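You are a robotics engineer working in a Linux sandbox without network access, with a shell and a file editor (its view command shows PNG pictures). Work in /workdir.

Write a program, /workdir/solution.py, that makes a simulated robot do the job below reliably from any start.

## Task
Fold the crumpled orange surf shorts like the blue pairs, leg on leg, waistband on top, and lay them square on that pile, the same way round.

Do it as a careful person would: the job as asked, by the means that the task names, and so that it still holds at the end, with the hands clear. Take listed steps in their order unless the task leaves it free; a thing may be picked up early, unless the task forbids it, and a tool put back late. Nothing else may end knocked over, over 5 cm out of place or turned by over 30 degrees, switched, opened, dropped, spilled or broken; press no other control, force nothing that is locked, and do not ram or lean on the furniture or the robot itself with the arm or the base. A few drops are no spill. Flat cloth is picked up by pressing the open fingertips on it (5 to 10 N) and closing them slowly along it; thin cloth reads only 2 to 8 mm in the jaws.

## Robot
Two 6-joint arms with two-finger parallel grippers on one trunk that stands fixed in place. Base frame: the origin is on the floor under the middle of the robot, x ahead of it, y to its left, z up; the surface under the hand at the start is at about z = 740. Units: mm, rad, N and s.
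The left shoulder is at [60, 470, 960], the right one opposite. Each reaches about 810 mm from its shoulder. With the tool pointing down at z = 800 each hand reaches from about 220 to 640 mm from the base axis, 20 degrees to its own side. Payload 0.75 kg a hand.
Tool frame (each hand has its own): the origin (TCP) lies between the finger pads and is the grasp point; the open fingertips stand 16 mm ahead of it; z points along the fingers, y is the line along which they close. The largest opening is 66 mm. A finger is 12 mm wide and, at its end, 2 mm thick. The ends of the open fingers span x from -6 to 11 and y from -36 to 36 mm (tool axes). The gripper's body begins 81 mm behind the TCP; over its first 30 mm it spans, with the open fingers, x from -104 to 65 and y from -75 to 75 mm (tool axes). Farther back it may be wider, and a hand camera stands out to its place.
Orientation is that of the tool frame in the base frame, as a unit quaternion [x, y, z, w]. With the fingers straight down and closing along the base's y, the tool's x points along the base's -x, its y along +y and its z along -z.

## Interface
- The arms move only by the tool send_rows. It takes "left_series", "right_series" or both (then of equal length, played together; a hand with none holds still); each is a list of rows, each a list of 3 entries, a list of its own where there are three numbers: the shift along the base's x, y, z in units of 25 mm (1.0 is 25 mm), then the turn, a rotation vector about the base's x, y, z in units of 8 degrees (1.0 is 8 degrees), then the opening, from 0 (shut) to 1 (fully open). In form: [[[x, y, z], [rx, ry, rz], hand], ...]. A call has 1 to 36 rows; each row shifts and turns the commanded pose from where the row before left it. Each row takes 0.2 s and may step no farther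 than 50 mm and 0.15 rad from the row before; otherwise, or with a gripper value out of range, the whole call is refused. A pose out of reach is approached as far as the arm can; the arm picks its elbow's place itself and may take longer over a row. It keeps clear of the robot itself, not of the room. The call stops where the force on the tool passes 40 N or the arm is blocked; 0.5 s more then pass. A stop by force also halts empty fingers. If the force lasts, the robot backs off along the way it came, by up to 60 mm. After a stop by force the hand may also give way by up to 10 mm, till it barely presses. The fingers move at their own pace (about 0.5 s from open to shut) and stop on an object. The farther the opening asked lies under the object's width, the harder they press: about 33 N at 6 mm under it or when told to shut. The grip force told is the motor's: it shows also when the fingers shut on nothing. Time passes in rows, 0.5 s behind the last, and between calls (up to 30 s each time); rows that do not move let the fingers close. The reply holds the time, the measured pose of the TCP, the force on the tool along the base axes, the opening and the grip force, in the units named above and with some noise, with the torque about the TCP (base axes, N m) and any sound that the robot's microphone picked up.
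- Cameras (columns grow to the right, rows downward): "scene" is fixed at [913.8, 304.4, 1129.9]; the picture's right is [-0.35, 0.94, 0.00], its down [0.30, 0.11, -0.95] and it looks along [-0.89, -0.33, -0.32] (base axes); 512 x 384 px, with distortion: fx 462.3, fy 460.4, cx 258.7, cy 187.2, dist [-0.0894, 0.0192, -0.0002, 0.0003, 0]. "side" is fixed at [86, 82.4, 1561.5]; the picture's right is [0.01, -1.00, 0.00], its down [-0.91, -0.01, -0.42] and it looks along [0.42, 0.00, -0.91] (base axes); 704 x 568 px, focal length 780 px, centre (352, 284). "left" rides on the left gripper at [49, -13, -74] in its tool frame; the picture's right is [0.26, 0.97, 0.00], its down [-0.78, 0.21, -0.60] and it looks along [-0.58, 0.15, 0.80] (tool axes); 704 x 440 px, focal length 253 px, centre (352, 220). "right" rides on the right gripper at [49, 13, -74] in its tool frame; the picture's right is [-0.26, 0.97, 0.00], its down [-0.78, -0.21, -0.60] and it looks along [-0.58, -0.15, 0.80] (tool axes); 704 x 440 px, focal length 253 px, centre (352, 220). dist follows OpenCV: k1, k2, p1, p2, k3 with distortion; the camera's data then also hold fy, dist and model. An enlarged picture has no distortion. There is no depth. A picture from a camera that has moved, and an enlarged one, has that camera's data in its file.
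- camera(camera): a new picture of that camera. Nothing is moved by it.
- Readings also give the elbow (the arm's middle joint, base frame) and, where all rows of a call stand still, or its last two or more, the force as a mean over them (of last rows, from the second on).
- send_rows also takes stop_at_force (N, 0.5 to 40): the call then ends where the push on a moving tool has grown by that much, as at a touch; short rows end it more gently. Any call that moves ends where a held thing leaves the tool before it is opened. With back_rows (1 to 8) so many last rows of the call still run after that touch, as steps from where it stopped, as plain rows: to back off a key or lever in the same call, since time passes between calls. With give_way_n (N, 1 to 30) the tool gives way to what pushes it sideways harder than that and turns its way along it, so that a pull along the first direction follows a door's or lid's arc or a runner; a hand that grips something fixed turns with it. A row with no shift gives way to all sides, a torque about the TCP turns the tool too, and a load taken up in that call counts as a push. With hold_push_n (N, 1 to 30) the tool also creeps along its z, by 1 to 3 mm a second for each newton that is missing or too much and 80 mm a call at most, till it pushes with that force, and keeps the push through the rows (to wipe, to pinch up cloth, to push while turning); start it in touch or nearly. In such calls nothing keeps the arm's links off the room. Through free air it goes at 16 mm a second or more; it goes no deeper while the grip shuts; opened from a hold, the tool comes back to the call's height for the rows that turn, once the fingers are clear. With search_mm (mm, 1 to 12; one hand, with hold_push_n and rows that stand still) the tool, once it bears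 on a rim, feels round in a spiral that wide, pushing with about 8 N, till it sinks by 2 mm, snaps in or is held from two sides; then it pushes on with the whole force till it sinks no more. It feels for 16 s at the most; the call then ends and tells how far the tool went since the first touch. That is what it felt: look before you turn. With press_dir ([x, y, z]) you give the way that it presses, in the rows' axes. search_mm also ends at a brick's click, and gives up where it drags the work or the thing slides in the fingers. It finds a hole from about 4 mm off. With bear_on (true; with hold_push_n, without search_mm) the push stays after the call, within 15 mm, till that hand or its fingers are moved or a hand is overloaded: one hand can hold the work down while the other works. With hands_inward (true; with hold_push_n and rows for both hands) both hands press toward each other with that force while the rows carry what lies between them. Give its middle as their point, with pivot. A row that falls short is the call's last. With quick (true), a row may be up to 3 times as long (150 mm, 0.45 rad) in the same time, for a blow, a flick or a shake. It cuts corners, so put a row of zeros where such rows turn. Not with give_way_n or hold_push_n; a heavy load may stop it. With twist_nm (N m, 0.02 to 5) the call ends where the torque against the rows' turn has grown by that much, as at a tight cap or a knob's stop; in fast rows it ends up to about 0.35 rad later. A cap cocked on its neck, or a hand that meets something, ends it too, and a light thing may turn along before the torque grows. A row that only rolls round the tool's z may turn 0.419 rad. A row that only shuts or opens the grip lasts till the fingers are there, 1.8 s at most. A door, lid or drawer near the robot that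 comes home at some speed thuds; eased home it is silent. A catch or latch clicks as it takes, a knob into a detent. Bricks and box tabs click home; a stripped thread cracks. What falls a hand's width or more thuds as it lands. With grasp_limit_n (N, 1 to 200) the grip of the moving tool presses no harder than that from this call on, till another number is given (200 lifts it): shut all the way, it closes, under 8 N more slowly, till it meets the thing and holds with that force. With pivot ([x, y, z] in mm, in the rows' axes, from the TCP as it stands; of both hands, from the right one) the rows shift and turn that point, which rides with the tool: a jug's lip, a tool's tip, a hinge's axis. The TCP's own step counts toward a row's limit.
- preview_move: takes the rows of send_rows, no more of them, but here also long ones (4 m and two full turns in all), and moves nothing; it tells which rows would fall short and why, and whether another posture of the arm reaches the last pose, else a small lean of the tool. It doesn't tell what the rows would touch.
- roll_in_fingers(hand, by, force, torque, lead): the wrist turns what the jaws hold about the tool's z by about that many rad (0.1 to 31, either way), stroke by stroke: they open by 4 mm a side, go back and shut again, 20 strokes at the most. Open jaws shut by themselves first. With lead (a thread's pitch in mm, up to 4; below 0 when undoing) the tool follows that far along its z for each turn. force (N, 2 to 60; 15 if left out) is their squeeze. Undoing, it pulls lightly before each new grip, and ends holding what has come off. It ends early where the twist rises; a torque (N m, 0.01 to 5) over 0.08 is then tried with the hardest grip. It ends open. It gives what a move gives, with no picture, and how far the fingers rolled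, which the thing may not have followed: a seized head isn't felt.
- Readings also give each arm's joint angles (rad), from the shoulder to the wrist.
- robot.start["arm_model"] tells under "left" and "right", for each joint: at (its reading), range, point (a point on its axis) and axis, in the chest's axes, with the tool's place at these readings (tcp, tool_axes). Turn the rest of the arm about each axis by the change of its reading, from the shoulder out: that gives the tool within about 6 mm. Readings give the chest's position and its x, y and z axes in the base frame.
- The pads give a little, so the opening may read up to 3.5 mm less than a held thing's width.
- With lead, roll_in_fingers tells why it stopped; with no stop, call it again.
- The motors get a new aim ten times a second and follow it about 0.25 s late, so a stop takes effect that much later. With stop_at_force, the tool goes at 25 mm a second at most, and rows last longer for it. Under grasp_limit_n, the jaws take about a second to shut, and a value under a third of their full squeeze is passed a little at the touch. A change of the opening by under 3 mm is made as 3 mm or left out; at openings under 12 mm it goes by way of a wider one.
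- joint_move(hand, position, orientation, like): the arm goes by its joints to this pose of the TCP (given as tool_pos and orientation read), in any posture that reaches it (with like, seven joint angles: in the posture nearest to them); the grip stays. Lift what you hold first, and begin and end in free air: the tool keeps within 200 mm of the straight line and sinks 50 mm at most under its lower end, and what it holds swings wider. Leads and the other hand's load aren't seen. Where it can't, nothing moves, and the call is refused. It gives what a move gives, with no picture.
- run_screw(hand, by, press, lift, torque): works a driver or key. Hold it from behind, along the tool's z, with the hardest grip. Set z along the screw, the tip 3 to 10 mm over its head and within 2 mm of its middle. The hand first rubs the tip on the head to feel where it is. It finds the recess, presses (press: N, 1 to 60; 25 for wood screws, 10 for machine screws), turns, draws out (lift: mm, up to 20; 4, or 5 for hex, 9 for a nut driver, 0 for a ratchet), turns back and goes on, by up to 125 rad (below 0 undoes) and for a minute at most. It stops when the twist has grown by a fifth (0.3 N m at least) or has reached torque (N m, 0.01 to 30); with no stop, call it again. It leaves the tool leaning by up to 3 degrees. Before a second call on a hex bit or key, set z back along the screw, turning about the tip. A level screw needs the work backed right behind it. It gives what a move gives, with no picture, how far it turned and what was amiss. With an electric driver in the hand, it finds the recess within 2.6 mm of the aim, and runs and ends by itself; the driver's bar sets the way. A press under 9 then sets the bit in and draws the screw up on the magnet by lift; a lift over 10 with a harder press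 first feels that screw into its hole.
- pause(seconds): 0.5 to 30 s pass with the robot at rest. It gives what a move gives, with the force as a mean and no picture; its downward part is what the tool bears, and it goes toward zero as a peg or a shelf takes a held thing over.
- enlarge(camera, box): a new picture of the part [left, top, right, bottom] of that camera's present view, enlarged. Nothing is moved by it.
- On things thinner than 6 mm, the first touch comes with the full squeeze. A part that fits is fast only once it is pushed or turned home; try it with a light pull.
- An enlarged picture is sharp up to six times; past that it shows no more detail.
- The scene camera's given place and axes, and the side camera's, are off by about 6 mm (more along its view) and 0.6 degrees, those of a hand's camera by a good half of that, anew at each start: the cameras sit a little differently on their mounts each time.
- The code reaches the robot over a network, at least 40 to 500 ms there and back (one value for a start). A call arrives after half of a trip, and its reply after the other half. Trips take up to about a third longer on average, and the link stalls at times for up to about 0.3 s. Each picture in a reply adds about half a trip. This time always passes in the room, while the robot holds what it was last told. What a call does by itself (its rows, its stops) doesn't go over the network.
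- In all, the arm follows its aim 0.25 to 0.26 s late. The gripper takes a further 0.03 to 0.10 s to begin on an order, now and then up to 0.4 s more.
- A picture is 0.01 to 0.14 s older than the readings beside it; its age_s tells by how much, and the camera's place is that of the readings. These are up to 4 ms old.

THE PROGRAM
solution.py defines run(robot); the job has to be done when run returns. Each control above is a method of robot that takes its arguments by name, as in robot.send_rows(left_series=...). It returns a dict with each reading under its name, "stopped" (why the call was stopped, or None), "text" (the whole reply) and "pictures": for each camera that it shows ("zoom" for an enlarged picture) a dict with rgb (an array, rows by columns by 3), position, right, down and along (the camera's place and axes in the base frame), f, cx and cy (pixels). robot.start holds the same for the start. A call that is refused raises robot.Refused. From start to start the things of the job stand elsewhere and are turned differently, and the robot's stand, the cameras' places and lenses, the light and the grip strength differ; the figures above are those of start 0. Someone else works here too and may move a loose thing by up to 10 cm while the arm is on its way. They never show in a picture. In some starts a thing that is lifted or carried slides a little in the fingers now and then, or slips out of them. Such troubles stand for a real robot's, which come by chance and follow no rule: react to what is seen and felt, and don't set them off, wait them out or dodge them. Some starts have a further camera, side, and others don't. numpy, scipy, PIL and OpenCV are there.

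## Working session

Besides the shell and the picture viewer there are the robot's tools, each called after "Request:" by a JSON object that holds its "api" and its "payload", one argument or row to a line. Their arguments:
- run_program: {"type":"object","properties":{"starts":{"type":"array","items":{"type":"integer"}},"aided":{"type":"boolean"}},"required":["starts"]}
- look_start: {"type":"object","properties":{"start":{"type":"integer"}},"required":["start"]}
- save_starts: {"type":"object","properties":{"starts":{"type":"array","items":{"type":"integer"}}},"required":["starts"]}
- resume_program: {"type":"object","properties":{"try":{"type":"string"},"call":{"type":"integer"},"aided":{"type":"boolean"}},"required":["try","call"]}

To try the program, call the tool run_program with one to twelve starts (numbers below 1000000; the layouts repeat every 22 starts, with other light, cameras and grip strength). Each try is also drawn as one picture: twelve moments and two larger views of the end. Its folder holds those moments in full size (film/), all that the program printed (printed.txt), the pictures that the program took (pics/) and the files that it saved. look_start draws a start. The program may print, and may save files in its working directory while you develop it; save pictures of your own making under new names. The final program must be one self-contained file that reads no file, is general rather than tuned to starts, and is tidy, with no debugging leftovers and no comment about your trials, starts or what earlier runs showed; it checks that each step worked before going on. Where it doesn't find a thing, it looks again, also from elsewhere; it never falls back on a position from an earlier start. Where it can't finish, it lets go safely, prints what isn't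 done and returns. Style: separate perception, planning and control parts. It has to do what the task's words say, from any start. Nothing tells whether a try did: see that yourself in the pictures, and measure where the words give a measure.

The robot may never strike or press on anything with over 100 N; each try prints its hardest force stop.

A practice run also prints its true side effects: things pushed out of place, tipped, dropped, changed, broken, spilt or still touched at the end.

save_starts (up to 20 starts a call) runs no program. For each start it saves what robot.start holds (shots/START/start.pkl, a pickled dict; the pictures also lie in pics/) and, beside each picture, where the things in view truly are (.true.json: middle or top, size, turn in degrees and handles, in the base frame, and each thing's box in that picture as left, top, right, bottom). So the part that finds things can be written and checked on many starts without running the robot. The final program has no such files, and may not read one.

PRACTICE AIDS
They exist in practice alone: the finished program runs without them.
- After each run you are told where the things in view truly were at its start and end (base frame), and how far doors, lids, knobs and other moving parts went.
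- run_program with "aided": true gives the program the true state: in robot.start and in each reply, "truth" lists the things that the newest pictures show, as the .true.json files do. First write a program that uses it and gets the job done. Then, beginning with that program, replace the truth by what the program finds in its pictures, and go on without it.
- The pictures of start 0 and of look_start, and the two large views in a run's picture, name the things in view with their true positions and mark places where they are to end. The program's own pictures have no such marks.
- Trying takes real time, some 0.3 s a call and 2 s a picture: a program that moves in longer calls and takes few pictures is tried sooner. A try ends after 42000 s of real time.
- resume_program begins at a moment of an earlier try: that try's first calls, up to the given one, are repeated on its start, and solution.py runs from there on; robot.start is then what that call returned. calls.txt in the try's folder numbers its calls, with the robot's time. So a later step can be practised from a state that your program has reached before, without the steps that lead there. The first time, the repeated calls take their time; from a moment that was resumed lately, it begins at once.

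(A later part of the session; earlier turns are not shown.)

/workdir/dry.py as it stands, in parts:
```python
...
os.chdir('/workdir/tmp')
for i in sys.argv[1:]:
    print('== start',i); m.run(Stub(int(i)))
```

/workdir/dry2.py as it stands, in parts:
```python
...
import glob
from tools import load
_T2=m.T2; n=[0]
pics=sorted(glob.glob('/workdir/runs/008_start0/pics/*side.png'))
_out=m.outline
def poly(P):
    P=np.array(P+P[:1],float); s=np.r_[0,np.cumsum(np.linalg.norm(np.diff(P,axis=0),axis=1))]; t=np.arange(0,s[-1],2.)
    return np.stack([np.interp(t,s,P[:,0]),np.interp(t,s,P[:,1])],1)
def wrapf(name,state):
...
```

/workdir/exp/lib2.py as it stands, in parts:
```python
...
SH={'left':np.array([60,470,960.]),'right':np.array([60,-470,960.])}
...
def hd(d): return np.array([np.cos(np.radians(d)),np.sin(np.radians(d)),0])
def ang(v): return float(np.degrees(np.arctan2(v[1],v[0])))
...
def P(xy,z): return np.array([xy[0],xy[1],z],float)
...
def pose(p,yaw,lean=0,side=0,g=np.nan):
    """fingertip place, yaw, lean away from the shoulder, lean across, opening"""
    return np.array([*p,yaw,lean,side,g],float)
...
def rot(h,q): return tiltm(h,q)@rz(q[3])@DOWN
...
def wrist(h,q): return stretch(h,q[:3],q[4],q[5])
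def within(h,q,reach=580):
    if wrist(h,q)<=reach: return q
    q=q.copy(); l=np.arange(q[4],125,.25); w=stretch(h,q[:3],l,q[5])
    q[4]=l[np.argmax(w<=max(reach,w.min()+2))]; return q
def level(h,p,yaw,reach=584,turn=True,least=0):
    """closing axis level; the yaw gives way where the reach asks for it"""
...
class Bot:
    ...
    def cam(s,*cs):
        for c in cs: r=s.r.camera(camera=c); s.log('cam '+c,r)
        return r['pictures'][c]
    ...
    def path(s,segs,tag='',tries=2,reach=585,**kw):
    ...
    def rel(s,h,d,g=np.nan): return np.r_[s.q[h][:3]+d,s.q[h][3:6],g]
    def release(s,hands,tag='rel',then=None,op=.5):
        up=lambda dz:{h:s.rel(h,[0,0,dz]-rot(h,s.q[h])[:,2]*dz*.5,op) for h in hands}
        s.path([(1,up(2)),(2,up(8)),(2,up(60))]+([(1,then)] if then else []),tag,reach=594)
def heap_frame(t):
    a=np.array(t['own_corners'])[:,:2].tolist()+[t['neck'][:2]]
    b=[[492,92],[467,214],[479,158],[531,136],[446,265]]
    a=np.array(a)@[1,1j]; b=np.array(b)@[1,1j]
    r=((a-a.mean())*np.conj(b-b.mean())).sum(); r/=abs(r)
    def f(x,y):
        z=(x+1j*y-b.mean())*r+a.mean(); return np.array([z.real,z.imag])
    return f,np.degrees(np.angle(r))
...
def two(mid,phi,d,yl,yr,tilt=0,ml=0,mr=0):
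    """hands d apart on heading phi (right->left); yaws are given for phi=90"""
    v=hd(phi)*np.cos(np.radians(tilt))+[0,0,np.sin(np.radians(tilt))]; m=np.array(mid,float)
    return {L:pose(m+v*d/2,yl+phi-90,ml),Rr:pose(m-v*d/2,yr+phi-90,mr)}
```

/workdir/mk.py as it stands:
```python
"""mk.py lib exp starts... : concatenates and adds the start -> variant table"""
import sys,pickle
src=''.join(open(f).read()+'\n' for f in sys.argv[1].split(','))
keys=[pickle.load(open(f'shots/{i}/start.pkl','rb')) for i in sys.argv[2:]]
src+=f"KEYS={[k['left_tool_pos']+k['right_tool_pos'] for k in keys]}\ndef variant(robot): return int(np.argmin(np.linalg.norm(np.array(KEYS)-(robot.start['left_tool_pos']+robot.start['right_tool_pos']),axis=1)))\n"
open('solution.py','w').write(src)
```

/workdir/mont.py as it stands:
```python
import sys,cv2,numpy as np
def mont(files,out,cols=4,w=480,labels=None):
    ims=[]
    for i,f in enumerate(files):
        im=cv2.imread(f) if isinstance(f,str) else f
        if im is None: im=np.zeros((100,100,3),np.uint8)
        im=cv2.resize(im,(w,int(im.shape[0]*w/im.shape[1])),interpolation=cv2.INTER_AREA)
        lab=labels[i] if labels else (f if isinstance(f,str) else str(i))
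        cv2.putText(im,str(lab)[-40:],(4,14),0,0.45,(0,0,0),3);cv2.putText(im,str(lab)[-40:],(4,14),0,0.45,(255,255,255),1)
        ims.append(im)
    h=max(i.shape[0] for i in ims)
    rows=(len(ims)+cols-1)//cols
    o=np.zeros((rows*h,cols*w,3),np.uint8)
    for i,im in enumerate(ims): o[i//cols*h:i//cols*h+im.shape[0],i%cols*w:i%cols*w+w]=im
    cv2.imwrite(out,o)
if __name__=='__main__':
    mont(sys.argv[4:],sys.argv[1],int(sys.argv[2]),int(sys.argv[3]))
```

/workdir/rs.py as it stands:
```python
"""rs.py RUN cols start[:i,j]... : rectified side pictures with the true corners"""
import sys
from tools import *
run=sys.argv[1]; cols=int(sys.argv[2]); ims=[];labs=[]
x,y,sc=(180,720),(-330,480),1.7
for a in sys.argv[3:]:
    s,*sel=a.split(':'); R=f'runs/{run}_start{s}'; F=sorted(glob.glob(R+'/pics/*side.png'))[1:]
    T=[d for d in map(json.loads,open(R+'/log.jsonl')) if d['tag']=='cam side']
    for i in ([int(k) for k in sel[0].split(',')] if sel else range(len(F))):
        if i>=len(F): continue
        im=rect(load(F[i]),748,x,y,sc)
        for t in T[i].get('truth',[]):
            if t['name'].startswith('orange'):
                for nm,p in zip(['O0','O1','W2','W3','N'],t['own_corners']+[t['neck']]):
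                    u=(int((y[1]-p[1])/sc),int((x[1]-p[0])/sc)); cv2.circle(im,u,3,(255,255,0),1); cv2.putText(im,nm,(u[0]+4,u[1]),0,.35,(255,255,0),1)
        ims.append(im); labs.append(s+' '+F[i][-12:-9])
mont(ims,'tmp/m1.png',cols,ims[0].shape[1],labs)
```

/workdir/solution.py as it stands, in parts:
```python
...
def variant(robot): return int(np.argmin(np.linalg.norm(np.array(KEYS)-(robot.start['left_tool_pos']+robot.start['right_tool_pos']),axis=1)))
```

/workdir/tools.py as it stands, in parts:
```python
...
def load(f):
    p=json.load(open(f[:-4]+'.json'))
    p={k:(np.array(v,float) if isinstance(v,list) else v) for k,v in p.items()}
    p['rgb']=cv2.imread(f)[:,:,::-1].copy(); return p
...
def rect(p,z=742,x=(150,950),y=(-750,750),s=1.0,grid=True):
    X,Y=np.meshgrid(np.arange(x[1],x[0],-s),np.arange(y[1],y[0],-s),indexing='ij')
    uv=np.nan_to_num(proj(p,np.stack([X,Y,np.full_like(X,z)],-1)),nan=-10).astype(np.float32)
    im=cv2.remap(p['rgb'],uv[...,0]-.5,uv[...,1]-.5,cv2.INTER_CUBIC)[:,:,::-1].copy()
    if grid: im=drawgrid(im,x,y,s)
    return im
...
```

View /workdir/tmp/a1.png

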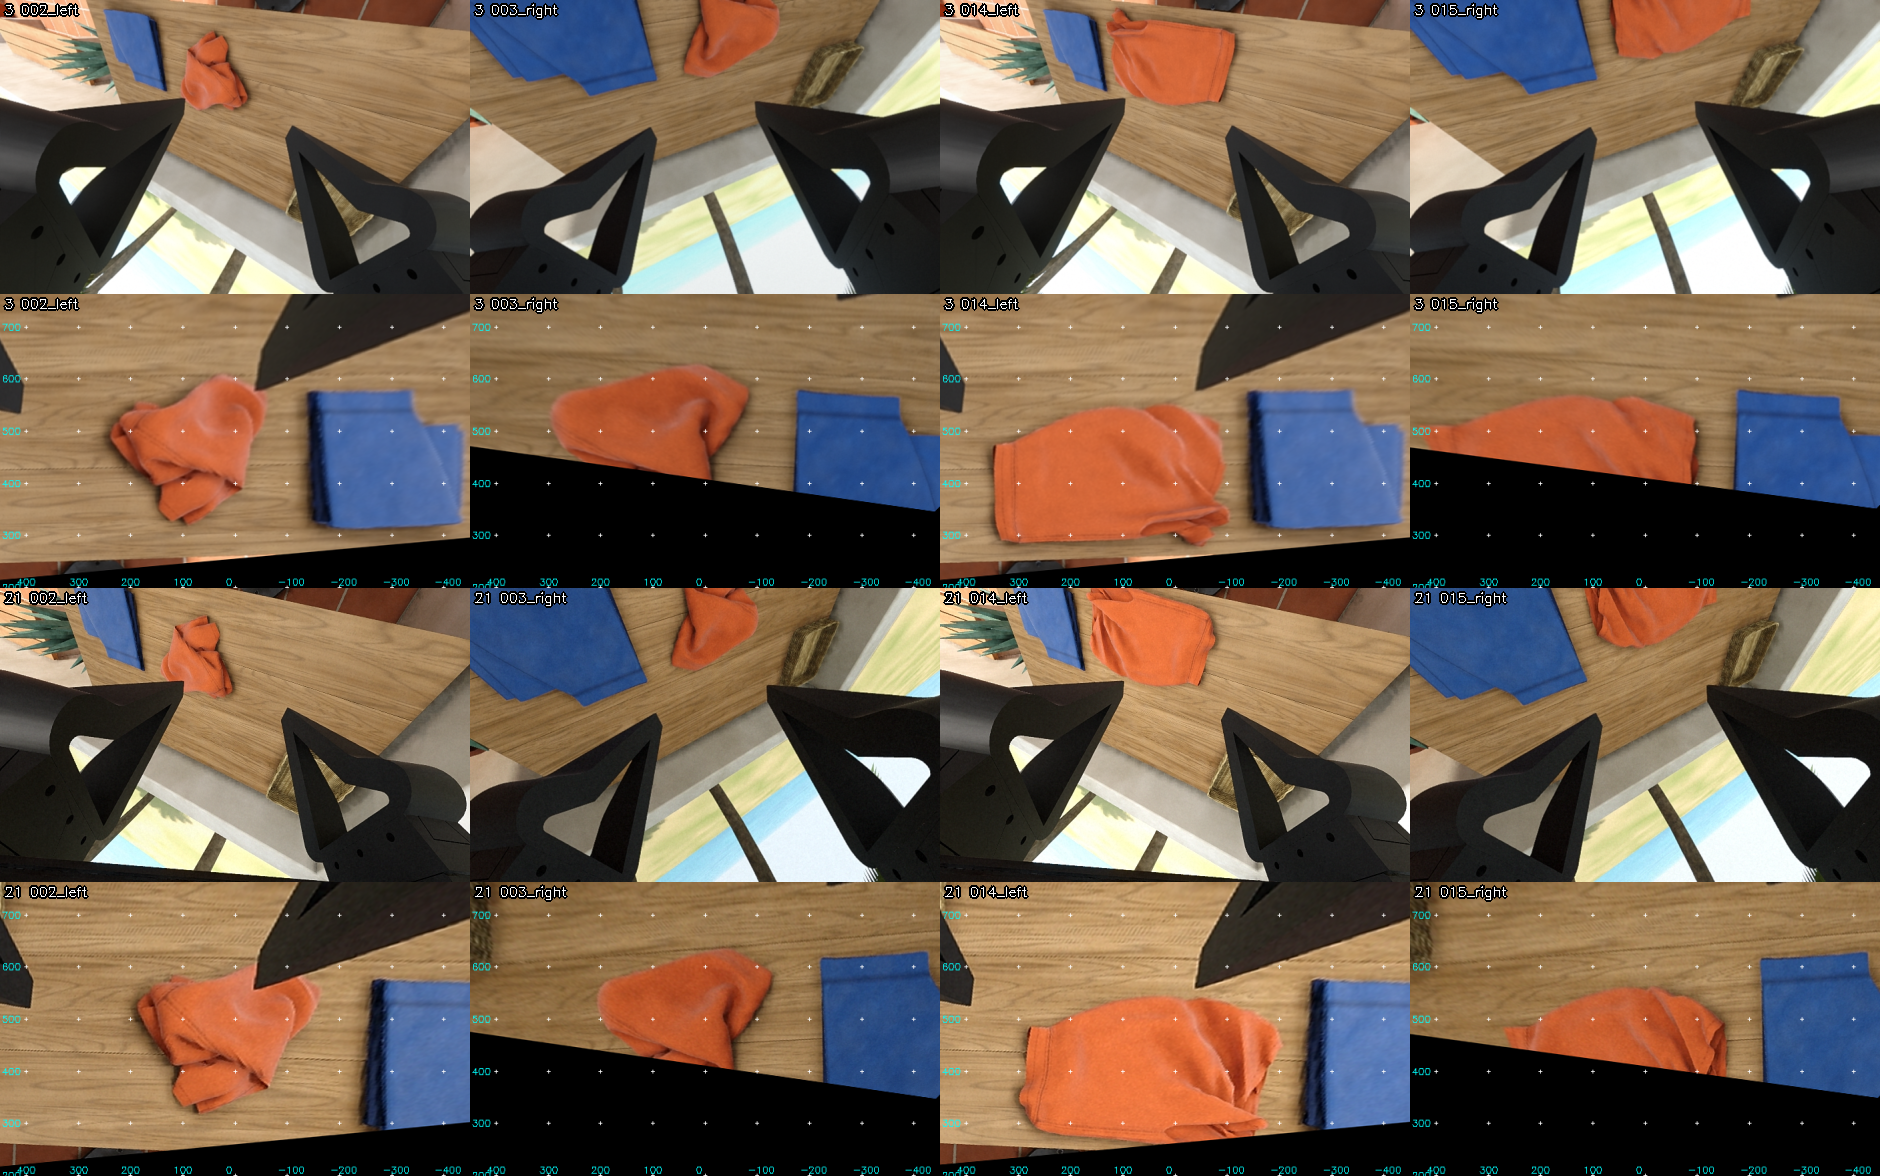

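View /workdir/tmp/a2.png

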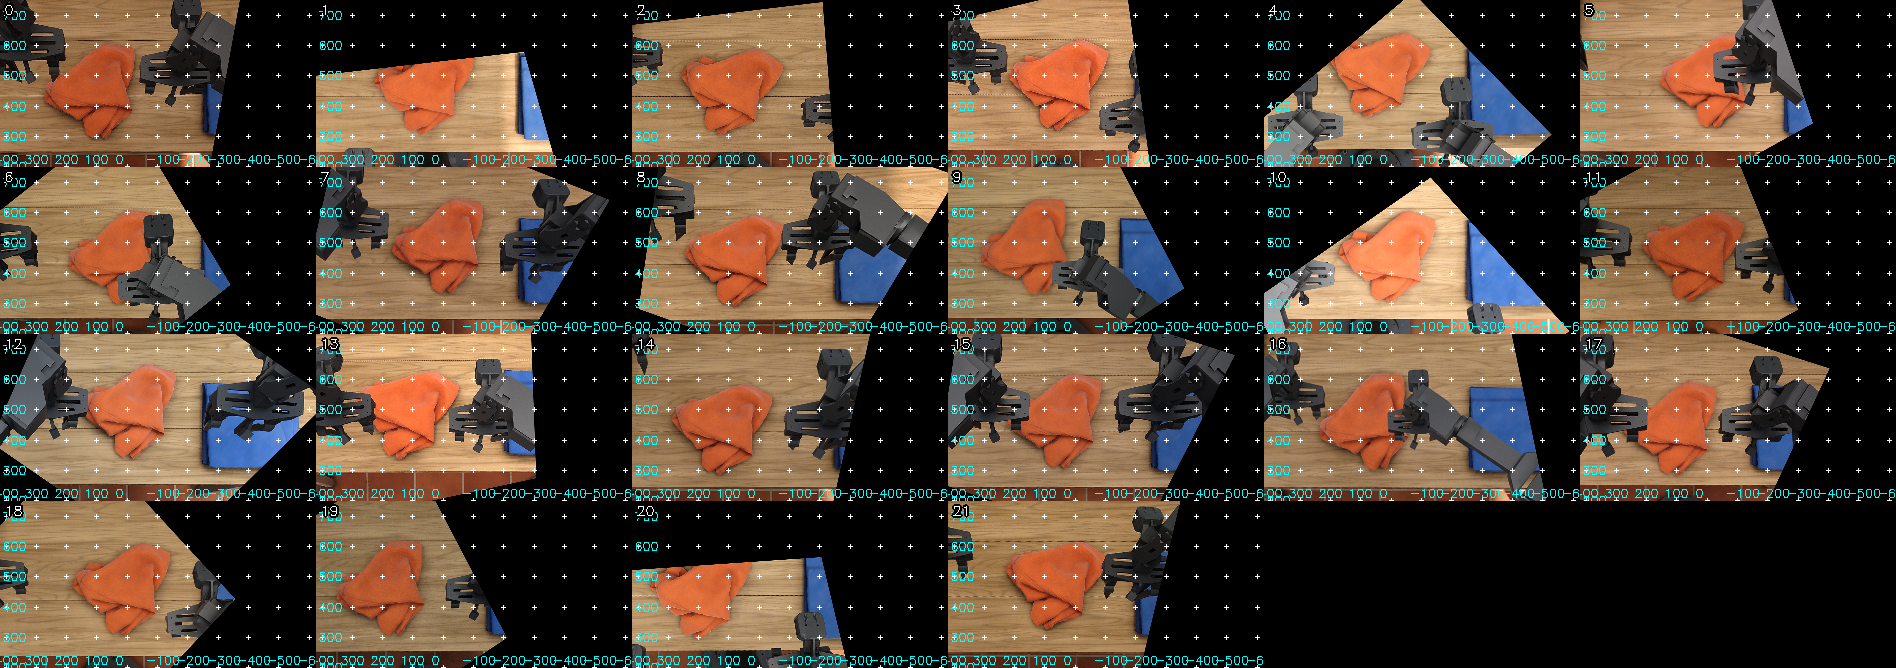

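```bash
cd /workdir && cat > exp/e7.py <<'E'
def aimed(h,p,t,yaw):
    d=np.array(t,float)-p; b=ang(np.array(p)-SH[h]); v=np.degrees(np.arctan2(np.hypot(*d[:2]),-d[2]))*hd(ang(d)); return pose(p,yaw,v@hd(b),v@hd(b+90),1)
LOOKL=aimed(L,[320,400,1200],[365,150,740],-8)
def proj(p,X):
    d=X-np.array(p['position']); z=d@np.array(p['along']); return np.stack([p['cx']+p['f']*(d@np.array(p['right']))/z,p['cy']+p['f']*(d@np.array(p['down']))/z],-1)
GX,GY=np.meshgrid(np.arange(200,900,2.),np.arange(-400,600,2.),indexing='ij')
def cloth(pic,edge):
    uv=proj(pic,np.stack([GX,GY,GX*0+748],-1)).astype(np.float32)
    im=cv2.GaussianBlur(cv2.remap(np.asarray(pic['rgb']),uv[...,0]-.5,uv[...,1]-.5,cv2.INTER_LINEAR),(3,3),0).astype(float)
    m=(im[...,1]<.56*im[...,0])&(im[...,0]>50)&(GX>edge+8)
    m=cv2.morphologyEx(m.astype(np.uint8),cv2.MORPH_OPEN,np.ones((3,3),np.uint8))
    n,lab,st,_=cv2.connectedComponentsWithStats(m); m=lab==1+np.argmax(st[1:,4]); return GX[m],GY[m]
def grab(b,G,cam=False,n=4,tag='shut',go=True):
    def at(dz,s=0,back=0):
        o={}
        for h,g in G.items():
            q=g['q'].copy(); op=g.get('op',1)*(1-s); q[6]=op
            q[2]+=dz; q[:2]+=np.array(g.get('shift',[0,0]))[:2]*s; q[:3]-=rot(h,q)[:,0]*back+(rot(h,q)[:,2]+[0,0,1])*max(dz-35,0); o[h]=q
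        return o
    if go: b.path([(1,{h:np.r_[q[:2],900,q[3:6],1] for h,q in at(90,0,25).items()})]+[(1,at(90,0,25))]*cam,'go',quick=True,reach=596)
    if cam: b.cam(*G); b.path([(2,at(38))],'hover',reach=596); b.cam(*G)
    b.path([(2,at(38))]*(not cam)+[(2,at(12)),(2,at(0))]+[(1,at(2*(i%2==0),(i+1)/n)) for i in range(n)]+[(1,at(2*(n%2==0),1)),(1,at(6,1))],tag,reach=599)
    print(tag,b.last['time'],[b.last[h+'_opening'] for h in G],end='; ')
def up(b,dz=110): return (4,{h:b.rel(h,[0,0,dz]) for h in SH})
def pairing(b):
    c=np.array(b.tr['own_corners']); print('dO %.0f dW %.0f'%(np.linalg.norm(c[0]-c[1]),np.linalg.norm((c[2]-c[3])[:2])),end='; ')
def r1(b,f,a,edge,ym):
    G={L:dict(q=level(L,P(f(440,254),742),a-12,590)),Rr:dict(q=level(Rr,P(f(308,88),732),a+15,590))}
    grab(b,G,cam=True); t=lambda x,z:two([edge+x,ym,z],90,398,-10,85)
    b.path([up(b),(1,t(320,1160)),(3,t(410,1090)),(3,t(375,990)),(7,t(135,815)),(4,t(62,756))],'lay'); print([b.last[h+'_opening'] for h in SH],end='; ')
    b.release([L,Rr],op=.6); b.path([(1,{L:LOOKL,Rr:pose([330,-330,980],60,g=1)})],'look',quick=True); b.cam(L); return b.cam('side')
def cross(b,pic,edge,tech):
    x,y=cloth(pic,edge); x0=np.percentile(x,2); top=y[(x>x0+50)&(x<x0+140)].max()-3; k=top-258; s=x[np.abs(y-k)<4]; C=np.array([s.min(),k,0]); H=np.array([s.max(),k,0]); print('fold',C[:2],H[:2],end='; ')
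    def hip(tech):
        q=level(Rr,P(H-[22,0,0],730),92,590); d=hd(q[3]-90); q[:2]=(H-d*22)[:2]; return dict(q=q,shift=d*[0,-24,18][tech])
    grab(b,{L:dict(q=level(L,P(C+[12,0,0],730),90),op=.7),Rr:hip(tech)},cam=True)
    if b.last['right_opening']<5:
        g=hip((tech+1)%3); b.path([(2,{Rr:b.rel(Rr,[0,0,4],.7)}),(2,{Rr:b.rel(Rr,[0,0,40],1)})],'open',reach=596); g['q'][2]-=6; grab(b,{Rr:g},go=False,tag='again')
    return H[0]-C[0]
def place(b,width,mode):
    d=width-42; yr=b.q[Rr][3]-90; m=(b.q[L][:3]+b.q[Rr][:3])/2; c=np.array(b.blue['centre'])+[-139+10,158-16,0]
    r=np.linalg.norm((c-SH[L])[:2]); c[:2]=SH[L][:2]+(c-SH[L])[:2]*min(1,766/r)
    prof=[(340,1075),(290,1025),(150,900),(35,815),(0,798)]
    th=next(t for t in range(0,40) if all(wrist(L,within(L,pose(P(c+hd(t)*s,z),0),594))<=596 for s,z in prof)); print('th',th,'c',c[:2],end='; ')
    psi=[[0]*5,[th]*5,[th,th*.9,th*.5,th*.15,0],[-8,-8,-8,-4,0]][mode]
    at=lambda i,p:two(P(c+hd(th)*prof[i][0]-hd(p+90)*d/2,prof[i][1]),p+90,d,0,yr,mr=10)
    b.path([(5,two(P(m,890),180,d,0,yr)),(4,two(P(m+[10,-10,0],1065),172,d,0,yr)),(8,at(0,psi[0])),(3,{})],'carry',reach=596); b.cam('scene','side'); print([b.last[h+'_opening'] for h in SH],end='; ')
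    b.path([(3,at(1,psi[1])),(5,at(2,psi[2])),(5,at(3,psi[3])),(2,at(4,psi[4]))]+[(4,at(4,0))]*(psi[4]!=0),'lay',reach=598)
    b.path([(2,{Rr:b.rel(Rr,[0,-8,-12]),L:b.rel(L,[0,0,0],.35)}),(2,{L:b.rel(L,[-15,50,25],.35),Rr:b.rel(Rr,[0,-12,-6],.5)}),(2,{L:b.rel(L,[-20,130,80],.35),Rr:b.rel(Rr,[0,-25,60],.5)})],'rel',reach=598)
    b.path([(1,{L:pose([330,200,1000],0,20,g=1),Rr:aimed(Rr,[300,b.blue['centre'][1],1200],np.array(b.blue['centre'])-[95,0,0],0)}),(1,{})],'look',quick=True); b.cam('side','scene',Rr)
    print('END',b.last['time'])
def run(robot):
    b=Bot(robot); f,a=heap_frame(b.tr); k=variant(robot); print('variant',k,end='; ')
    if b.blue is None: b.cam('scene')
    b.blue=b.blue or {'centre':[436,-410,764]}; edge=b.blue['centre'][0]-181
    pic=r1(b,f,a,edge,max(20,b.blue['centre'][1]+158+228)); pairing(b)
    place(b,cross(b,pic,edge,k%3),k%4)
E
python mk.py exp/lib2.py,exp/e7.py 0 17 14 3 7 12 21 15 13 16 19 11 && cat > dry3.py <<'E'
src=open('dry.py').read()
src=src.replace("for i in sys.argv[1:]:","""
from tools import load
_c=m.cloth
def cl(pic,edge):
    x,y=_c(load('/workdir/runs/010_start17/pics/014_side.png'),255); return x-28+edge-255,y-75
m.cloth=cl
for i in sys.argv[1:]:""")
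exec(src)
E
python dry3.py 0 17 14 3 7 12 21 15 13 16 19 11
```

```text
== start 0
variant 0; shut 6.3 [5, 5]; [5, 5]; dO 125 dW 56; fold [296.  16.] [564.  16.]; shut 24.7 [5, 5]; th 26 c [ 303.1 -256.4]; [5, 5]; END 39.79999999999999
== start 17
variant 1; shut 6.5 [5, 5]; [5, 5]; dO 124 dW 56; fold [296.  16.] [564.  16.]; shut 24.5 [5, 5]; th 14 c [ 307. -168.]; [5, 5]; END 40.19999999999999
== start 14
variant 2; shut 6.8 [5, 5]; [5, 5]; dO 125 dW 55; fold [296.  16.] [564.  16.];   PLAN shut right reach 599 q4 41.0 44.0 q5 40.0 43.0 q6 67.0 70.0
shut 25.2 [5, 5]; th 26 c [ 303 -256]; [5, 5]; END 39.69999999999999
== start 3
variant 3; shut 6.5 [5, 5]; [5, 5]; dO 124 dW 56; fold [296.  16.] [564.  16.]; shut 25.1 [5, 5]; th 21 c [ 307. -218.]; [5, 5]; END 40.39999999999999
== start 7
variant 4; shut 6.3 [5, 5]; [5, 5]; dO 124 dW 56; fold [296.  16.] [564.  16.]; shut 24.7 [5, 5]; th 26 c [ 303.1 -256.4]; [5, 5]; END 39.79999999999999
== start 12
variant 5; shut 6.5 [5, 5]; [5, 5]; dO 124 dW 57; fold [296.  16.] [564.  16.];   PLAN shut right reach 599 q4 41.0 44.0 q5 40.0 43.0 q6 67.0 70.0
shut 25.1 [5, 5]; th 26 c [ 303.1 -256.4]; [5, 5]; END 40.39999999999999
== start 21
variant 6; shut 6.5 [5, 5]; [5, 5]; dO 124 dW 57; fold [296.  16.] [564.  16.]; shut 24.7 [5, 5]; th 21 c [ 307. -218.]; [5, 5]; END 39.39999999999999
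== start 15
variant 7; shut 6.3 [5, 5]; [5, 5]; dO 124 dW 56; fold [296.  16.] [564.  16.]; shut 24.7 [5, 5]; th 26 c [ 303.1 -256.4]; [5, 5]; END 39.99999999999999
== start 13
variant 8; shut 6.7 [5, 5]; [5, 5]; dO 125 dW 57; fold [346.  16.] [614.  16.];   PLAN shut right reach 601 q4 40.0 52.0 q5 17.0 21.0 q6 49.0 62.0
shut 25.1 [5, 5]; th 28 c [ 357. -218.]; [5, 5]; END 39.99999999999999
== start 16
variant 9; shut 6.3 [5, 5]; [5, 5]; dO 123 dW 56; fold [296.  16.] [564.  16.]; shut 24.5 [5, 5]; th 26 c [ 303.1 -256.4]; [5, 5]; END 39.99999999999999
== start 19
variant 10; shut 6.5 [5, 5]; [5, 5]; dO 125 dW 56; fold [296.  16.] [564.  16.]; shut 24.7 [5, 5]; th 14 c [ 307. -168.]; [5, 5]; END 39.599999999999994
== start 11
variant 11; shut 6.5 [5, 5]; [5, 5]; dO 125 dW 56; fold [296.  16.] [564.  16.];   PLAN shut right reach 599 q4 41.0 44.0 q5 40.0 43.0 q6 67.0 70.0
shut 25.1 [5, 5]; th 26 c [ 303.1 -256.4]; [5, 5]; END 40.19999999999999
```

Request:
{"api": "run_program", "payload": {
  "starts": [0,17,14,3,7,12,21,15,13,16,19,11],
  "aided": true
}}

```text
start 0: the program ran to its end; ended at 44 s after 29 calls; force stops 0; side effects: none; picture: runs/011_start0/film.png
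truly, at the start (base frame, mm): orange surf shorts middle [443.0, 123.0, 767.0], its own corners (two of the hem, then the upper outer ends) [[492.0, 92.0, 741.0], [467.0, 214.0, 741.0], [479.0, 158.0, 753.0], [531.0, 136.0, 741.0]], the middle of its top edge [446.0, 265.0, 773.0], 24% lying open; folded blue shorts middle [436.0, -410.0, 764.0], turned -89.0 degrees; folded blue shorts middle [428.0, -413.0, 748.0], turned -91.0 degrees
truly, at the end (base frame, mm): orange surf shorts middle [389.0, -286.0, 772.0], its own corners (two of the hem, then the upper outer ends) [[352.0, -455.0, 774.0], [535.0, -149.0, 742.0], [537.0, -121.0, 757.0], [537.0, -375.0, 801.0]], the middle of its top edge [493.0, -205.0, 775.0], 38% lying open
variant 0; shut 6.4 [6.1, 4.8]; [3.7, 3.8]; dO 28 dW 10; fold [296.   3.] [572.   3.]; shut 25.6 [7.7, 8.2]; th 26 c [ 303.1 -256.4]; [3.4, 5.4]; !rel t=38.8 left (row 1: joint 2 at its end (1 is at the shoulder); short by ; END 43.4

start 17: the program ran to its end; ended at 48 s after 29 calls; force stops 0; side effects: none; picture: runs/011_start17/film.png
truly, at the start (base frame, mm): orange surf shorts middle [437.0, 127.0, 767.0], its own corners (two of the hem, then the upper outer ends) [[483.0, 91.0, 741.0], [472.0, 215.0, 741.0], [477.0, 157.0, 753.0], [526.0, 129.0, 741.0]], the middle of its top edge [457.0, 268.0, 773.0], 24% lying open; folded blue shorts middle [436.0, -310.0, 764.0], turned -89.0 degrees; folded blue shorts middle [428.0, -313.0, 748.0], turned -91.0 degrees
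truly, at the end (base frame, mm): orange surf shorts middle [415.0, -191.0, 776.0], its own corners (two of the hem, then the upper outer ends) [[374.0, -384.0, 774.0], [579.0, -142.0, 757.0], [574.0, -84.0, 762.0], [560.0, -240.0, 782.0]], the middle of its top edge [502.0, -75.0, 785.0], 37% lying open
variant 1; shut 7.9 [2.8, 4.0]; [2.8, 2.8]; dO 29 dW 16; fold [342.  41.] [568.  41.]; shut 28.8 [5.3, 5.3]; th 14 c [ 307. -168.]; !carry t=34.4 left (row 23: the arm is stretched; short by 16.0 mm and 0.122 ra; [4.3, 3.7]; END 46.1

start 14: the program ran to its end; ended at 42 s after 31 calls; force stops 1, the hardest at 40 N; side effects: none; picture: runs/011_start14/film.png
truly, at the start (base frame, mm): orange surf shorts middle [448.0, 134.0, 767.0], its own corners (two of the hem, then the upper outer ends) [[486.0, 90.0, 741.0], [499.0, 214.0, 741.0], [494.0, 156.0, 753.0], [536.0, 120.0, 741.0]], the middle of its top edge [495.0, 269.0, 773.0], 24% lying open; shallow washing basket middle [770.0, 550.0, 775.0], turned -90.0 degrees
truly, at the end (base frame, mm): orange surf shorts middle [456.0, -251.0, 770.0], its own corners (two of the hem, then the upper outer ends) [[522.0, -359.0, 773.0], [504.0, -99.0, 741.0], [525.0, -151.0, 745.0], [513.0, -491.0, 790.0]], the middle of its top edge [586.0, -326.0, 765.0], 45% lying open
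variant 2; !shut t=6.0 stopp(right hand): the force on the tool passed its limit at 40 N; shut 6.0 [15.1, 38.4]; [17.6, 15.4]; dO 120 dW 57; fold [346.  31.] [574.  31.];   PLAN shut right reach 599 q4 43.0 47.0 q5 31.0 34.0 q6 62.0 67.0
!shut t=24.8 right(row 7: joint 2 at its end (1 is at the shoulder); short by ;   PLAN shut+ right reach 599 q4 43.0 47.0 q5 31.0 34.0 q6 62.0 67.0
!shut+ t=26.2 right(row 1: joint 2 at its end (1 is at the shoulder); short by ;   PLAN shut++ right reach 599 q4 43.0 46.0 q5 32.0 34.0 q6 62.0 65.0
!shut++ t=27.1 right(row 1: joint 2 at its end (1 is at the shoulder); short by ; shut 27.1 [3.4, 7.6]; th 26 c [ 303.1 -256.4]; [1.7, 3.1]; !lay t=37.1 left (row 14: joint 2 at its end (1 is at the shoulder); short by; END 41.2

start 3: the program ran to its end; ended at 40 s after 29 calls; force stops 0; side effects: none; picture: runs/011_start3/film.png
truly, at the start (base frame, mm): orange surf shorts middle [474.0, 66.0, 767.0], its own corners (two of the hem, then the upper outer ends) [[513.0, 24.0, 741.0], [522.0, 148.0, 741.0], [519.0, 90.0, 753.0], [562.0, 54.0, 741.0]], the middle of its top edge [516.0, 203.0, 773.0], 24% lying open; folded blue shorts middle [436.0, -360.0, 764.0], turned -89.0 degrees; folded blue shorts middle [428.0, -363.0, 748.0], turned -91.0 degrees
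truly, at the end (base frame, mm): orange surf shorts middle [361.0, -317.0, 779.0], its own corners (two of the hem, then the upper outer ends) [[344.0, -429.0, 774.0], [421.0, -440.0, 774.0], [538.0, -319.0, 776.0], [538.0, -337.0, 800.0]], the middle of its top edge [490.0, -166.0, 759.0], 30% lying open
variant 3; shut 6.0 [7.6, 4.5]; [7.3, 4.2]; dO 46 dW 13; fold [288.   1.] [552.   1.]; shut 24.0 [7.3, 7.3]; th 21 c [ 299. -225.]; [3.9, 3.9]; !rel t=36.1 left (row 1: the arm is stretched; short by 0.0 mm and 0.052 rad); END 39.3

start 7: the program ran to its end; ended at 42 s after 28 calls; force stops 0; side effects: none; picture: runs/011_start7/film.png
truly, at the start (base frame, mm): orange surf shorts middle [488.0, 18.0, 767.0], its own corners (two of the hem, then the upper outer ends) [[536.0, -14.0, 741.0], [515.0, 108.0, 741.0], [525.0, 51.0, 753.0], [576.0, 28.0, 741.0]], the middle of its top edge [496.0, 160.0, 773.0], 24% lying open; folded blue shorts middle [436.0, -410.0, 764.0], turned -89.0 degrees; folded blue shorts middle [428.0, -413.0, 748.0], turned -91.0 degrees
truly, at the end (base frame, mm): orange surf shorts middle [372.0, -357.0, 781.0], its own corners (two of the hem, then the upper outer ends) [[362.0, -453.0, 774.0], [440.0, -468.0, 777.0], [542.0, -375.0, 774.0], [549.0, -382.0, 808.0]], the middle of its top edge [509.0, -220.0, 755.0], 29% lying open
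variant 4; shut 6.5 [7.3, 4.4]; [4.0, 4.1]; dO 31 dW 8; fold [286. -17.] [554. -17.]; shut 26.2 [8.2, 6.9]; th 26 c [ 303.1 -256.4]; [3.3, 4.4]; END 40.8

start 12: the program ran to its end; ended at 47 s after 31 calls; force stops 0; side effects: none; picture: runs/011_start12/film.png
truly, at the start (base frame, mm): orange surf shorts middle [491.0, 3.0, 767.0], its own corners (two of the hem, then the upper outer ends) [[534.0, -34.0, 741.0], [529.0, 90.0, 741.0], [532.0, 32.0, 753.0], [580.0, 2.0, 741.0]], the middle of its top edge [517.0, 144.0, 773.0], 24% lying open; folded blue shorts middle [436.0, -410.0, 764.0], turned -89.0 degrees; folded blue shorts middle [428.0, -413.0, 748.0], turned -91.0 degrees
truly, at the end (base frame, mm): orange surf shorts middle [401.0, -248.0, 770.0], its own corners (two of the hem, then the upper outer ends) [[435.0, -446.0, 781.0], [398.0, -195.0, 741.0], [537.0, -123.0, 759.0], [538.0, -301.0, 811.0]], the middle of its top edge [491.0, -140.0, 781.0], 37% lying open
variant 5; shut 7.2 [5.8, 3.7]; [2.8, 3.5]; dO 35 dW 25; fold [312. -17.] [550. -17.];   PLAN shut right reach 599 q4 34.0 36.0 q5 53.0 58.0 q6 72.0 75.0
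!shut t=27.5 right(row 8: joint 2 at its end (1 is at the shoulder); short by ;   PLAN shut+ right reach 599 q4 34.0 34.0 q5 57.0 58.0 q6 72.0 73.0
!shut+ t=28.6 right(row 1: joint 2 at its end (1 is at the shoulder); short by ;   PLAN shut++ right reach 598 q4 34.0 34.0 q5 58.0 58.0 q6 72.0 72.0
shut 29.6 [3.5, 8.5]; th 26 c [ 303.1 -256.4]; [3.2, 2.1]; !lay t=40.1 left (row 15: joint 2 at its end (1 is at the shoulder); short by; !lay+ t=41.7 left (row 4: joint 2 at its end (1 is at the shoulder); short by ; END 45.9

start 21: the program crashed; ended at 16 s after 12 calls; force stops 1, the hardest at 40 N; side effects: none; picture: runs/011_start21/film.png
truly, at the start (base frame, mm): orange surf shorts middle [482.0, 81.0, 767.0], its own corners (two of the hem, then the upper outer ends) [[515.0, 34.0, 741.0], [541.0, 155.0, 741.0], [529.0, 99.0, 753.0], [568.0, 58.0, 741.0]], the middle of its top edge [542.0, 210.0, 773.0], 24% lying open; folded blue shorts middle [436.0, -360.0, 764.0], turned -89.0 degrees; folded blue shorts middle [428.0, -363.0, 748.0], turned -91.0 degrees
truly, at the end (base frame, mm): orange surf shorts middle [477.0, 221.0, 763.0], its own corners (two of the hem, then the upper outer ends) [[549.0, 159.0, 741.0], [574.0, 219.0, 741.0], [477.0, 191.0, 788.0], [444.0, 290.0, 794.0]], the middle of its top edge [317.0, 242.0, 773.0], 25% lying open; folded blue shorts middle [436.0, -360.0, 764.0], turned -89.0 degrees; folded blue shorts middle [428.0, -363.0, 748.0], turned -91.0 degrees
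variant 6; !shut t=5.5 stopp(right hand): the force on the tool passed its limit at 40 N; shut 5.5 [7.2, 14.4]; [4.3, 0.0]; dO 65 dW 104; Traceback (most recent call last):
  File "<frozen runpy>", line 203, in _run_module_as_main
  File "<frozen runpy>", line 88, in _run_code
  File "solution.py", line 190, in run
    place(b,cross(b,pic,edge,k%3),k%4)
            ~~~~~^^^^^^^^^^^^^^^^
  File "solution.py", line 166, in cross
    x,y=cloth(pic,edge); x0=np.percentile(x,2); top=y[(x>x0+50)&(x<x0+140)].max()-3; k=top-258; s=x[np.abs(y-k)<4]; C=np.array([s.min(),k,0]); H=np.array([s.max(),k,0]); print('fold',C[:2],H[:2],end='; ')
                                                                                                                                ~~~~~^^
    return umr_minimum(a, axis, None, out, keepdims, initial, where)
ValueError: zero-size array to reduction operation minimum which has no identity

start 15: the program ran to its end; ended at 38 s after 28 calls; force stops 0; side effects: none; picture: runs/011_start15/film.png
truly, at the start (base frame, mm): orange surf shorts middle [465.0, 72.0, 767.0], its own corners (two of the hem, then the upper outer ends) [[511.0, 37.0, 741.0], [497.0, 160.0, 741.0], [504.0, 103.0, 753.0], [554.0, 77.0, 741.0]], the middle of its top edge [481.0, 213.0, 773.0], 24% lying open; folded blue shorts middle [436.0, -410.0, 764.0], turned -89.0 degrees; folded blue shorts middle [428.0, -413.0, 748.0], turned -91.0 degrees
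truly, at the end (base frame, mm): orange surf shorts middle [367.0, -362.0, 781.0], its own corners (two of the hem, then the upper outer ends) [[340.0, -463.0, 776.0], [420.0, -436.0, 773.0], [526.0, -372.0, 776.0], [556.0, -398.0, 785.0]], the middle of its top edge [508.0, -223.0, 769.0], 30% lying open
variant 7; shut 5.7 [6.2, 4.2]; [6.0, 3.8]; dO 26 dW 2; fold [276.  -7.] [554.  -7.]; shut 23.2 [5.6, 6.2]; th 26 c [ 303.1 -256.4]; [3.6, 4.4]; END 37.4

start 13: the program ran to its end; ended at 45 s after 30 calls; force stops 0; side effects: none; picture: runs/011_start13/film.png
truly, at the start (base frame, mm): orange surf shorts middle [498.0, 135.0, 767.0], its own corners (two of the hem, then the upper outer ends) [[531.0, 88.0, 741.0], [556.0, 210.0, 741.0], [545.0, 153.0, 753.0], [584.0, 112.0, 741.0]], the middle of its top edge [557.0, 265.0, 774.0], 24% lying open; folded blue shorts middle [486.0, -360.0, 764.0], turned -89.0 degrees; folded blue shorts middle [478.0, -363.0, 748.0], turned -91.0 degrees
truly, at the end (base frame, mm): orange surf shorts middle [462.0, -204.0, 772.0], its own corners (two of the hem, then the upper outer ends) [[443.0, -358.0, 774.0], [577.0, -119.0, 741.0], [569.0, -31.0, 741.0], [591.0, -334.0, 801.0]], the middle of its top edge [575.0, -161.0, 763.0], 37% lying open
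variant 8; shut 7.2 [7.2, 2.7]; [7.2, 2.7]; dO 384 dW 114; fold [354. -11.] [598. -11.];   PLAN shut right reach 599 q4 44.0 47.0 q5 37.0 40.0 q6 68.0 72.0
!shut t=26.5 right(row 7: joint 2 at its end (1 is at the shoulder); short by  stopp(left hand): the held thing left the tool; the commanded pos;   PLAN shut+ right reach 599 q4 44.0 47.0 q5 37.0 40.0 q6 68.0 72.0
shut 28.5 [3.0, 8.4]; th 28 c [ 357. -218.]; !carry t=34.1 right(row 23: the arm is stretched; short by 4.0 mm and 0.017 rad;   PLAN carry+ left reach 604 q4 -5.0 -5.0 q5 15.0 15.0 q6 37.0 37.0
[3.0, 8.4];   PLAN lay left reach 601 q4 -3.0 0.0 q5 17.0 41.0 q6 40.0 67.0
  PLAN lay right reach 603 q4 -1.0 0.0 q5 26.0 94.0 q6 -35.0 -26.0
END 44.2

start 16: the program ran to its end; ended at 37 s after 28 calls; force stops 0; side effects: none; picture: runs/011_start16/film.png
truly, at the start (base frame, mm): orange surf shorts middle [455.0, 94.0, 767.0], its own corners (two of the hem, then the upper outer ends) [[507.0, 70.0, 741.0], [468.0, 187.0, 741.0], [487.0, 133.0, 753.0], [541.0, 117.0, 741.0]], the middle of its top edge [441.0, 236.0, 773.0], 24% lying open; folded blue shorts middle [436.0, -410.0, 764.0], turned -89.0 degrees; folded blue shorts middle [428.0, -413.0, 748.0], turned -91.0 degrees
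truly, at the end (base frame, mm): orange surf shorts middle [428.0, -276.0, 772.0], its own corners (two of the hem, then the upper outer ends) [[360.0, -501.0, 780.0], [493.0, -199.0, 741.0], [598.0, -165.0, 782.0], [569.0, -364.0, 813.0]], the middle of its top edge [542.0, -195.0, 781.0], 40% lying open
variant 9; shut 5.6 [6.6, 5.0]; [2.9, 5.0]; dO 31 dW 10; fold [302. -19.] [538. -19.]; shut 22.6 [2.5, 8.5]; th 26 c [ 303.1 -256.4]; [2.5, 3.8]; END 36.8

start 19: the program ran to its end; ended at 36 s after 31 calls; force stops 0; side effects: none; picture: runs/011_start19/film.png
truly, at the start (base frame, mm): orange surf shorts middle [452.0, 200.0, 767.0], its own corners (two of the hem, then the upper outer ends) [[504.0, 173.0, 741.0], [469.0, 293.0, 741.0], [486.0, 237.0, 753.0], [539.0, 219.0, 741.0]], the middle of its top edge [445.0, 342.0, 773.0], 24% lying open; folded blue shorts middle [436.0, -310.0, 764.0], turned -89.0 degrees; folded blue shorts middle [428.0, -313.0, 748.0], turned -91.0 degrees
truly, at the end (base frame, mm): orange surf shorts middle [456.0, 109.0, 750.0], its own corners (two of the hem, then the upper outer ends) [[545.0, -141.0, 741.0], [563.0, 62.0, 741.0], [454.0, 370.0, 759.0], [480.0, 295.0, 776.0]], the middle of its top edge [314.0, 298.0, 763.0], 51% lying open
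variant 10; shut 5.3 [8.2, 6.5]; [6.3, 2.5]; dO 204 dW 79; fold [344. 113.] [628. 113.];   PLAN go right reach 601 q4 0.0 0.0 q5 12.0 65.0 q6 -0.0 25.0
!go t=18.2 right(row 8: joint 2 at its end (1 is at the shoulder); short by ;   PLAN hover right reach 645 q4 0.0 3.0 q5 22.0 23.0 q6 -0.0 2.0
!hover t=19.2 right(row 1: joint 2 at its end (1 is at the shoulder); short by ;   PLAN shut right reach 664 q4 0.0 3.0 q5 22.0 24.0 q6 -2.0 3.0
!shut t=20.1 right(row 1: joint 2 at its end (1 is at the shoulder); short by ;   PLAN shut+ right reach 664 q4 0.0 3.0 q5 22.0 24.0 q6 -2.0 3.0
!shut+ t=20.9 right(row 1: joint 2 at its end (1 is at the shoulder); short by ;   PLAN shut++ right reach 664 q4 0.0 3.0 q5 22.0 24.0 q6 -2.0 3.0
!shut++ t=22.1 right(row 1: joint 2 at its end (1 is at the shoulder); short by ; shut 22.1 [42.0, 60.9]; th 14 c [ 307. -168.]; [42.0, 60.9]; !lay t=29.4 left (row 3: the arm is stretched; short by 5.0 mm and 0.035 rad);   PLAN lay+ left reach 599 q4 -2.0 0.0 q5 34.0 60.0 q6 58.0 69.0
END 36.0

start 11: the program ran to its end; ended at 40 s after 30 calls; force stops 0; side effects: none; picture: runs/011_start11/film.png
truly, at the start (base frame, mm): orange surf shorts middle [469.0, 63.0, 767.0], its own corners (two of the hem, then the upper outer ends) [[505.0, 19.0, 741.0], [520.0, 143.0, 741.0], [514.0, 85.0, 753.0], [556.0, 48.0, 741.0]], the middle of its top edge [516.0, 198.0, 773.0], 24% lying open; folded blue shorts middle [436.0, -410.0, 764.0], turned -89.0 degrees; folded blue shorts middle [428.0, -413.0, 748.0], turned -91.0 degrees
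truly, at the end (base frame, mm): orange surf shorts middle [404.0, -259.0, 770.0], its own corners (two of the hem, then the upper outer ends) [[446.0, -416.0, 774.0], [458.0, -216.0, 741.0], [536.0, -178.0, 765.0], [539.0, -334.0, 807.0]], the middle of its top edge [482.0, -175.0, 798.0], 39% lying open
variant 11; shut 5.8 [7.2, 7.2]; [3.0, 4.6]; dO 22 dW 26; fold [292. -17.] [536. -17.];   PLAN shut right reach 599 q4 21.0 22.0 q5 59.0 63.0 q6 62.0 63.0
!shut t=23.0 right(row 7: joint 2 at its end (1 is at the shoulder); short by ;   PLAN shut+ right reach 599 q4 21.0 22.0 q5 62.0 63.0 q6 62.0 62.0
!shut+ t=24.3 right(row 1: joint 2 at its end (1 is at the shoulder); short by ;   PLAN shut++ right reach 599 q4 21.0 22.0 q5 62.0 63.0 q6 62.0 62.0
!shut++ t=25.1 right(row 1: joint 2 at its end (1 is at the shoulder); short by ; shut 25.1 [6.1, 7.2]; th 26 c [ 303.1 -256.4]; [3.8, 3.8]; !lay t=35.3 left (row 15: joint 2 at its end (1 is at the shoulder); short by; END 39.1
```

```bash
cd /workdir; python rs.py 011 4 0:0 17:0 14:0 3:0 7:0 12:0 21:0 15:0 13:0 16:0 19:0 11:0 && cp tmp/m1.png tmp/a1.png && cat > endv.py <<'E'
"""endv.py RUN starts: last right-hand picture, rectified on the pile, and last scene picture"""
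import sys
from tools import *
ims=[];labs=[]
for s in sys.argv[2:]:
    R=f'runs/{sys.argv[1]}_start{s}'
    f=sorted(glob.glob(R+'/pics/*right.png'))[-1]; ims.append(rect(load(f),780,(220,680),(-640,-40),1.27)); labs.append(s)
    f=sorted(glob.glob(R+'/film/*.png'))[-1]; ims.append(cv2.resize(cv2.imread(f)[:,53:-53],ims[-1].shape[1::-1])); labs.append(s)
mont(ims,'tmp/a2.png',4,ims[0].shape[1],labs)
E
python endv.py 011 0 3 7 15 16 11 17 12
```

```text
(no output)
```

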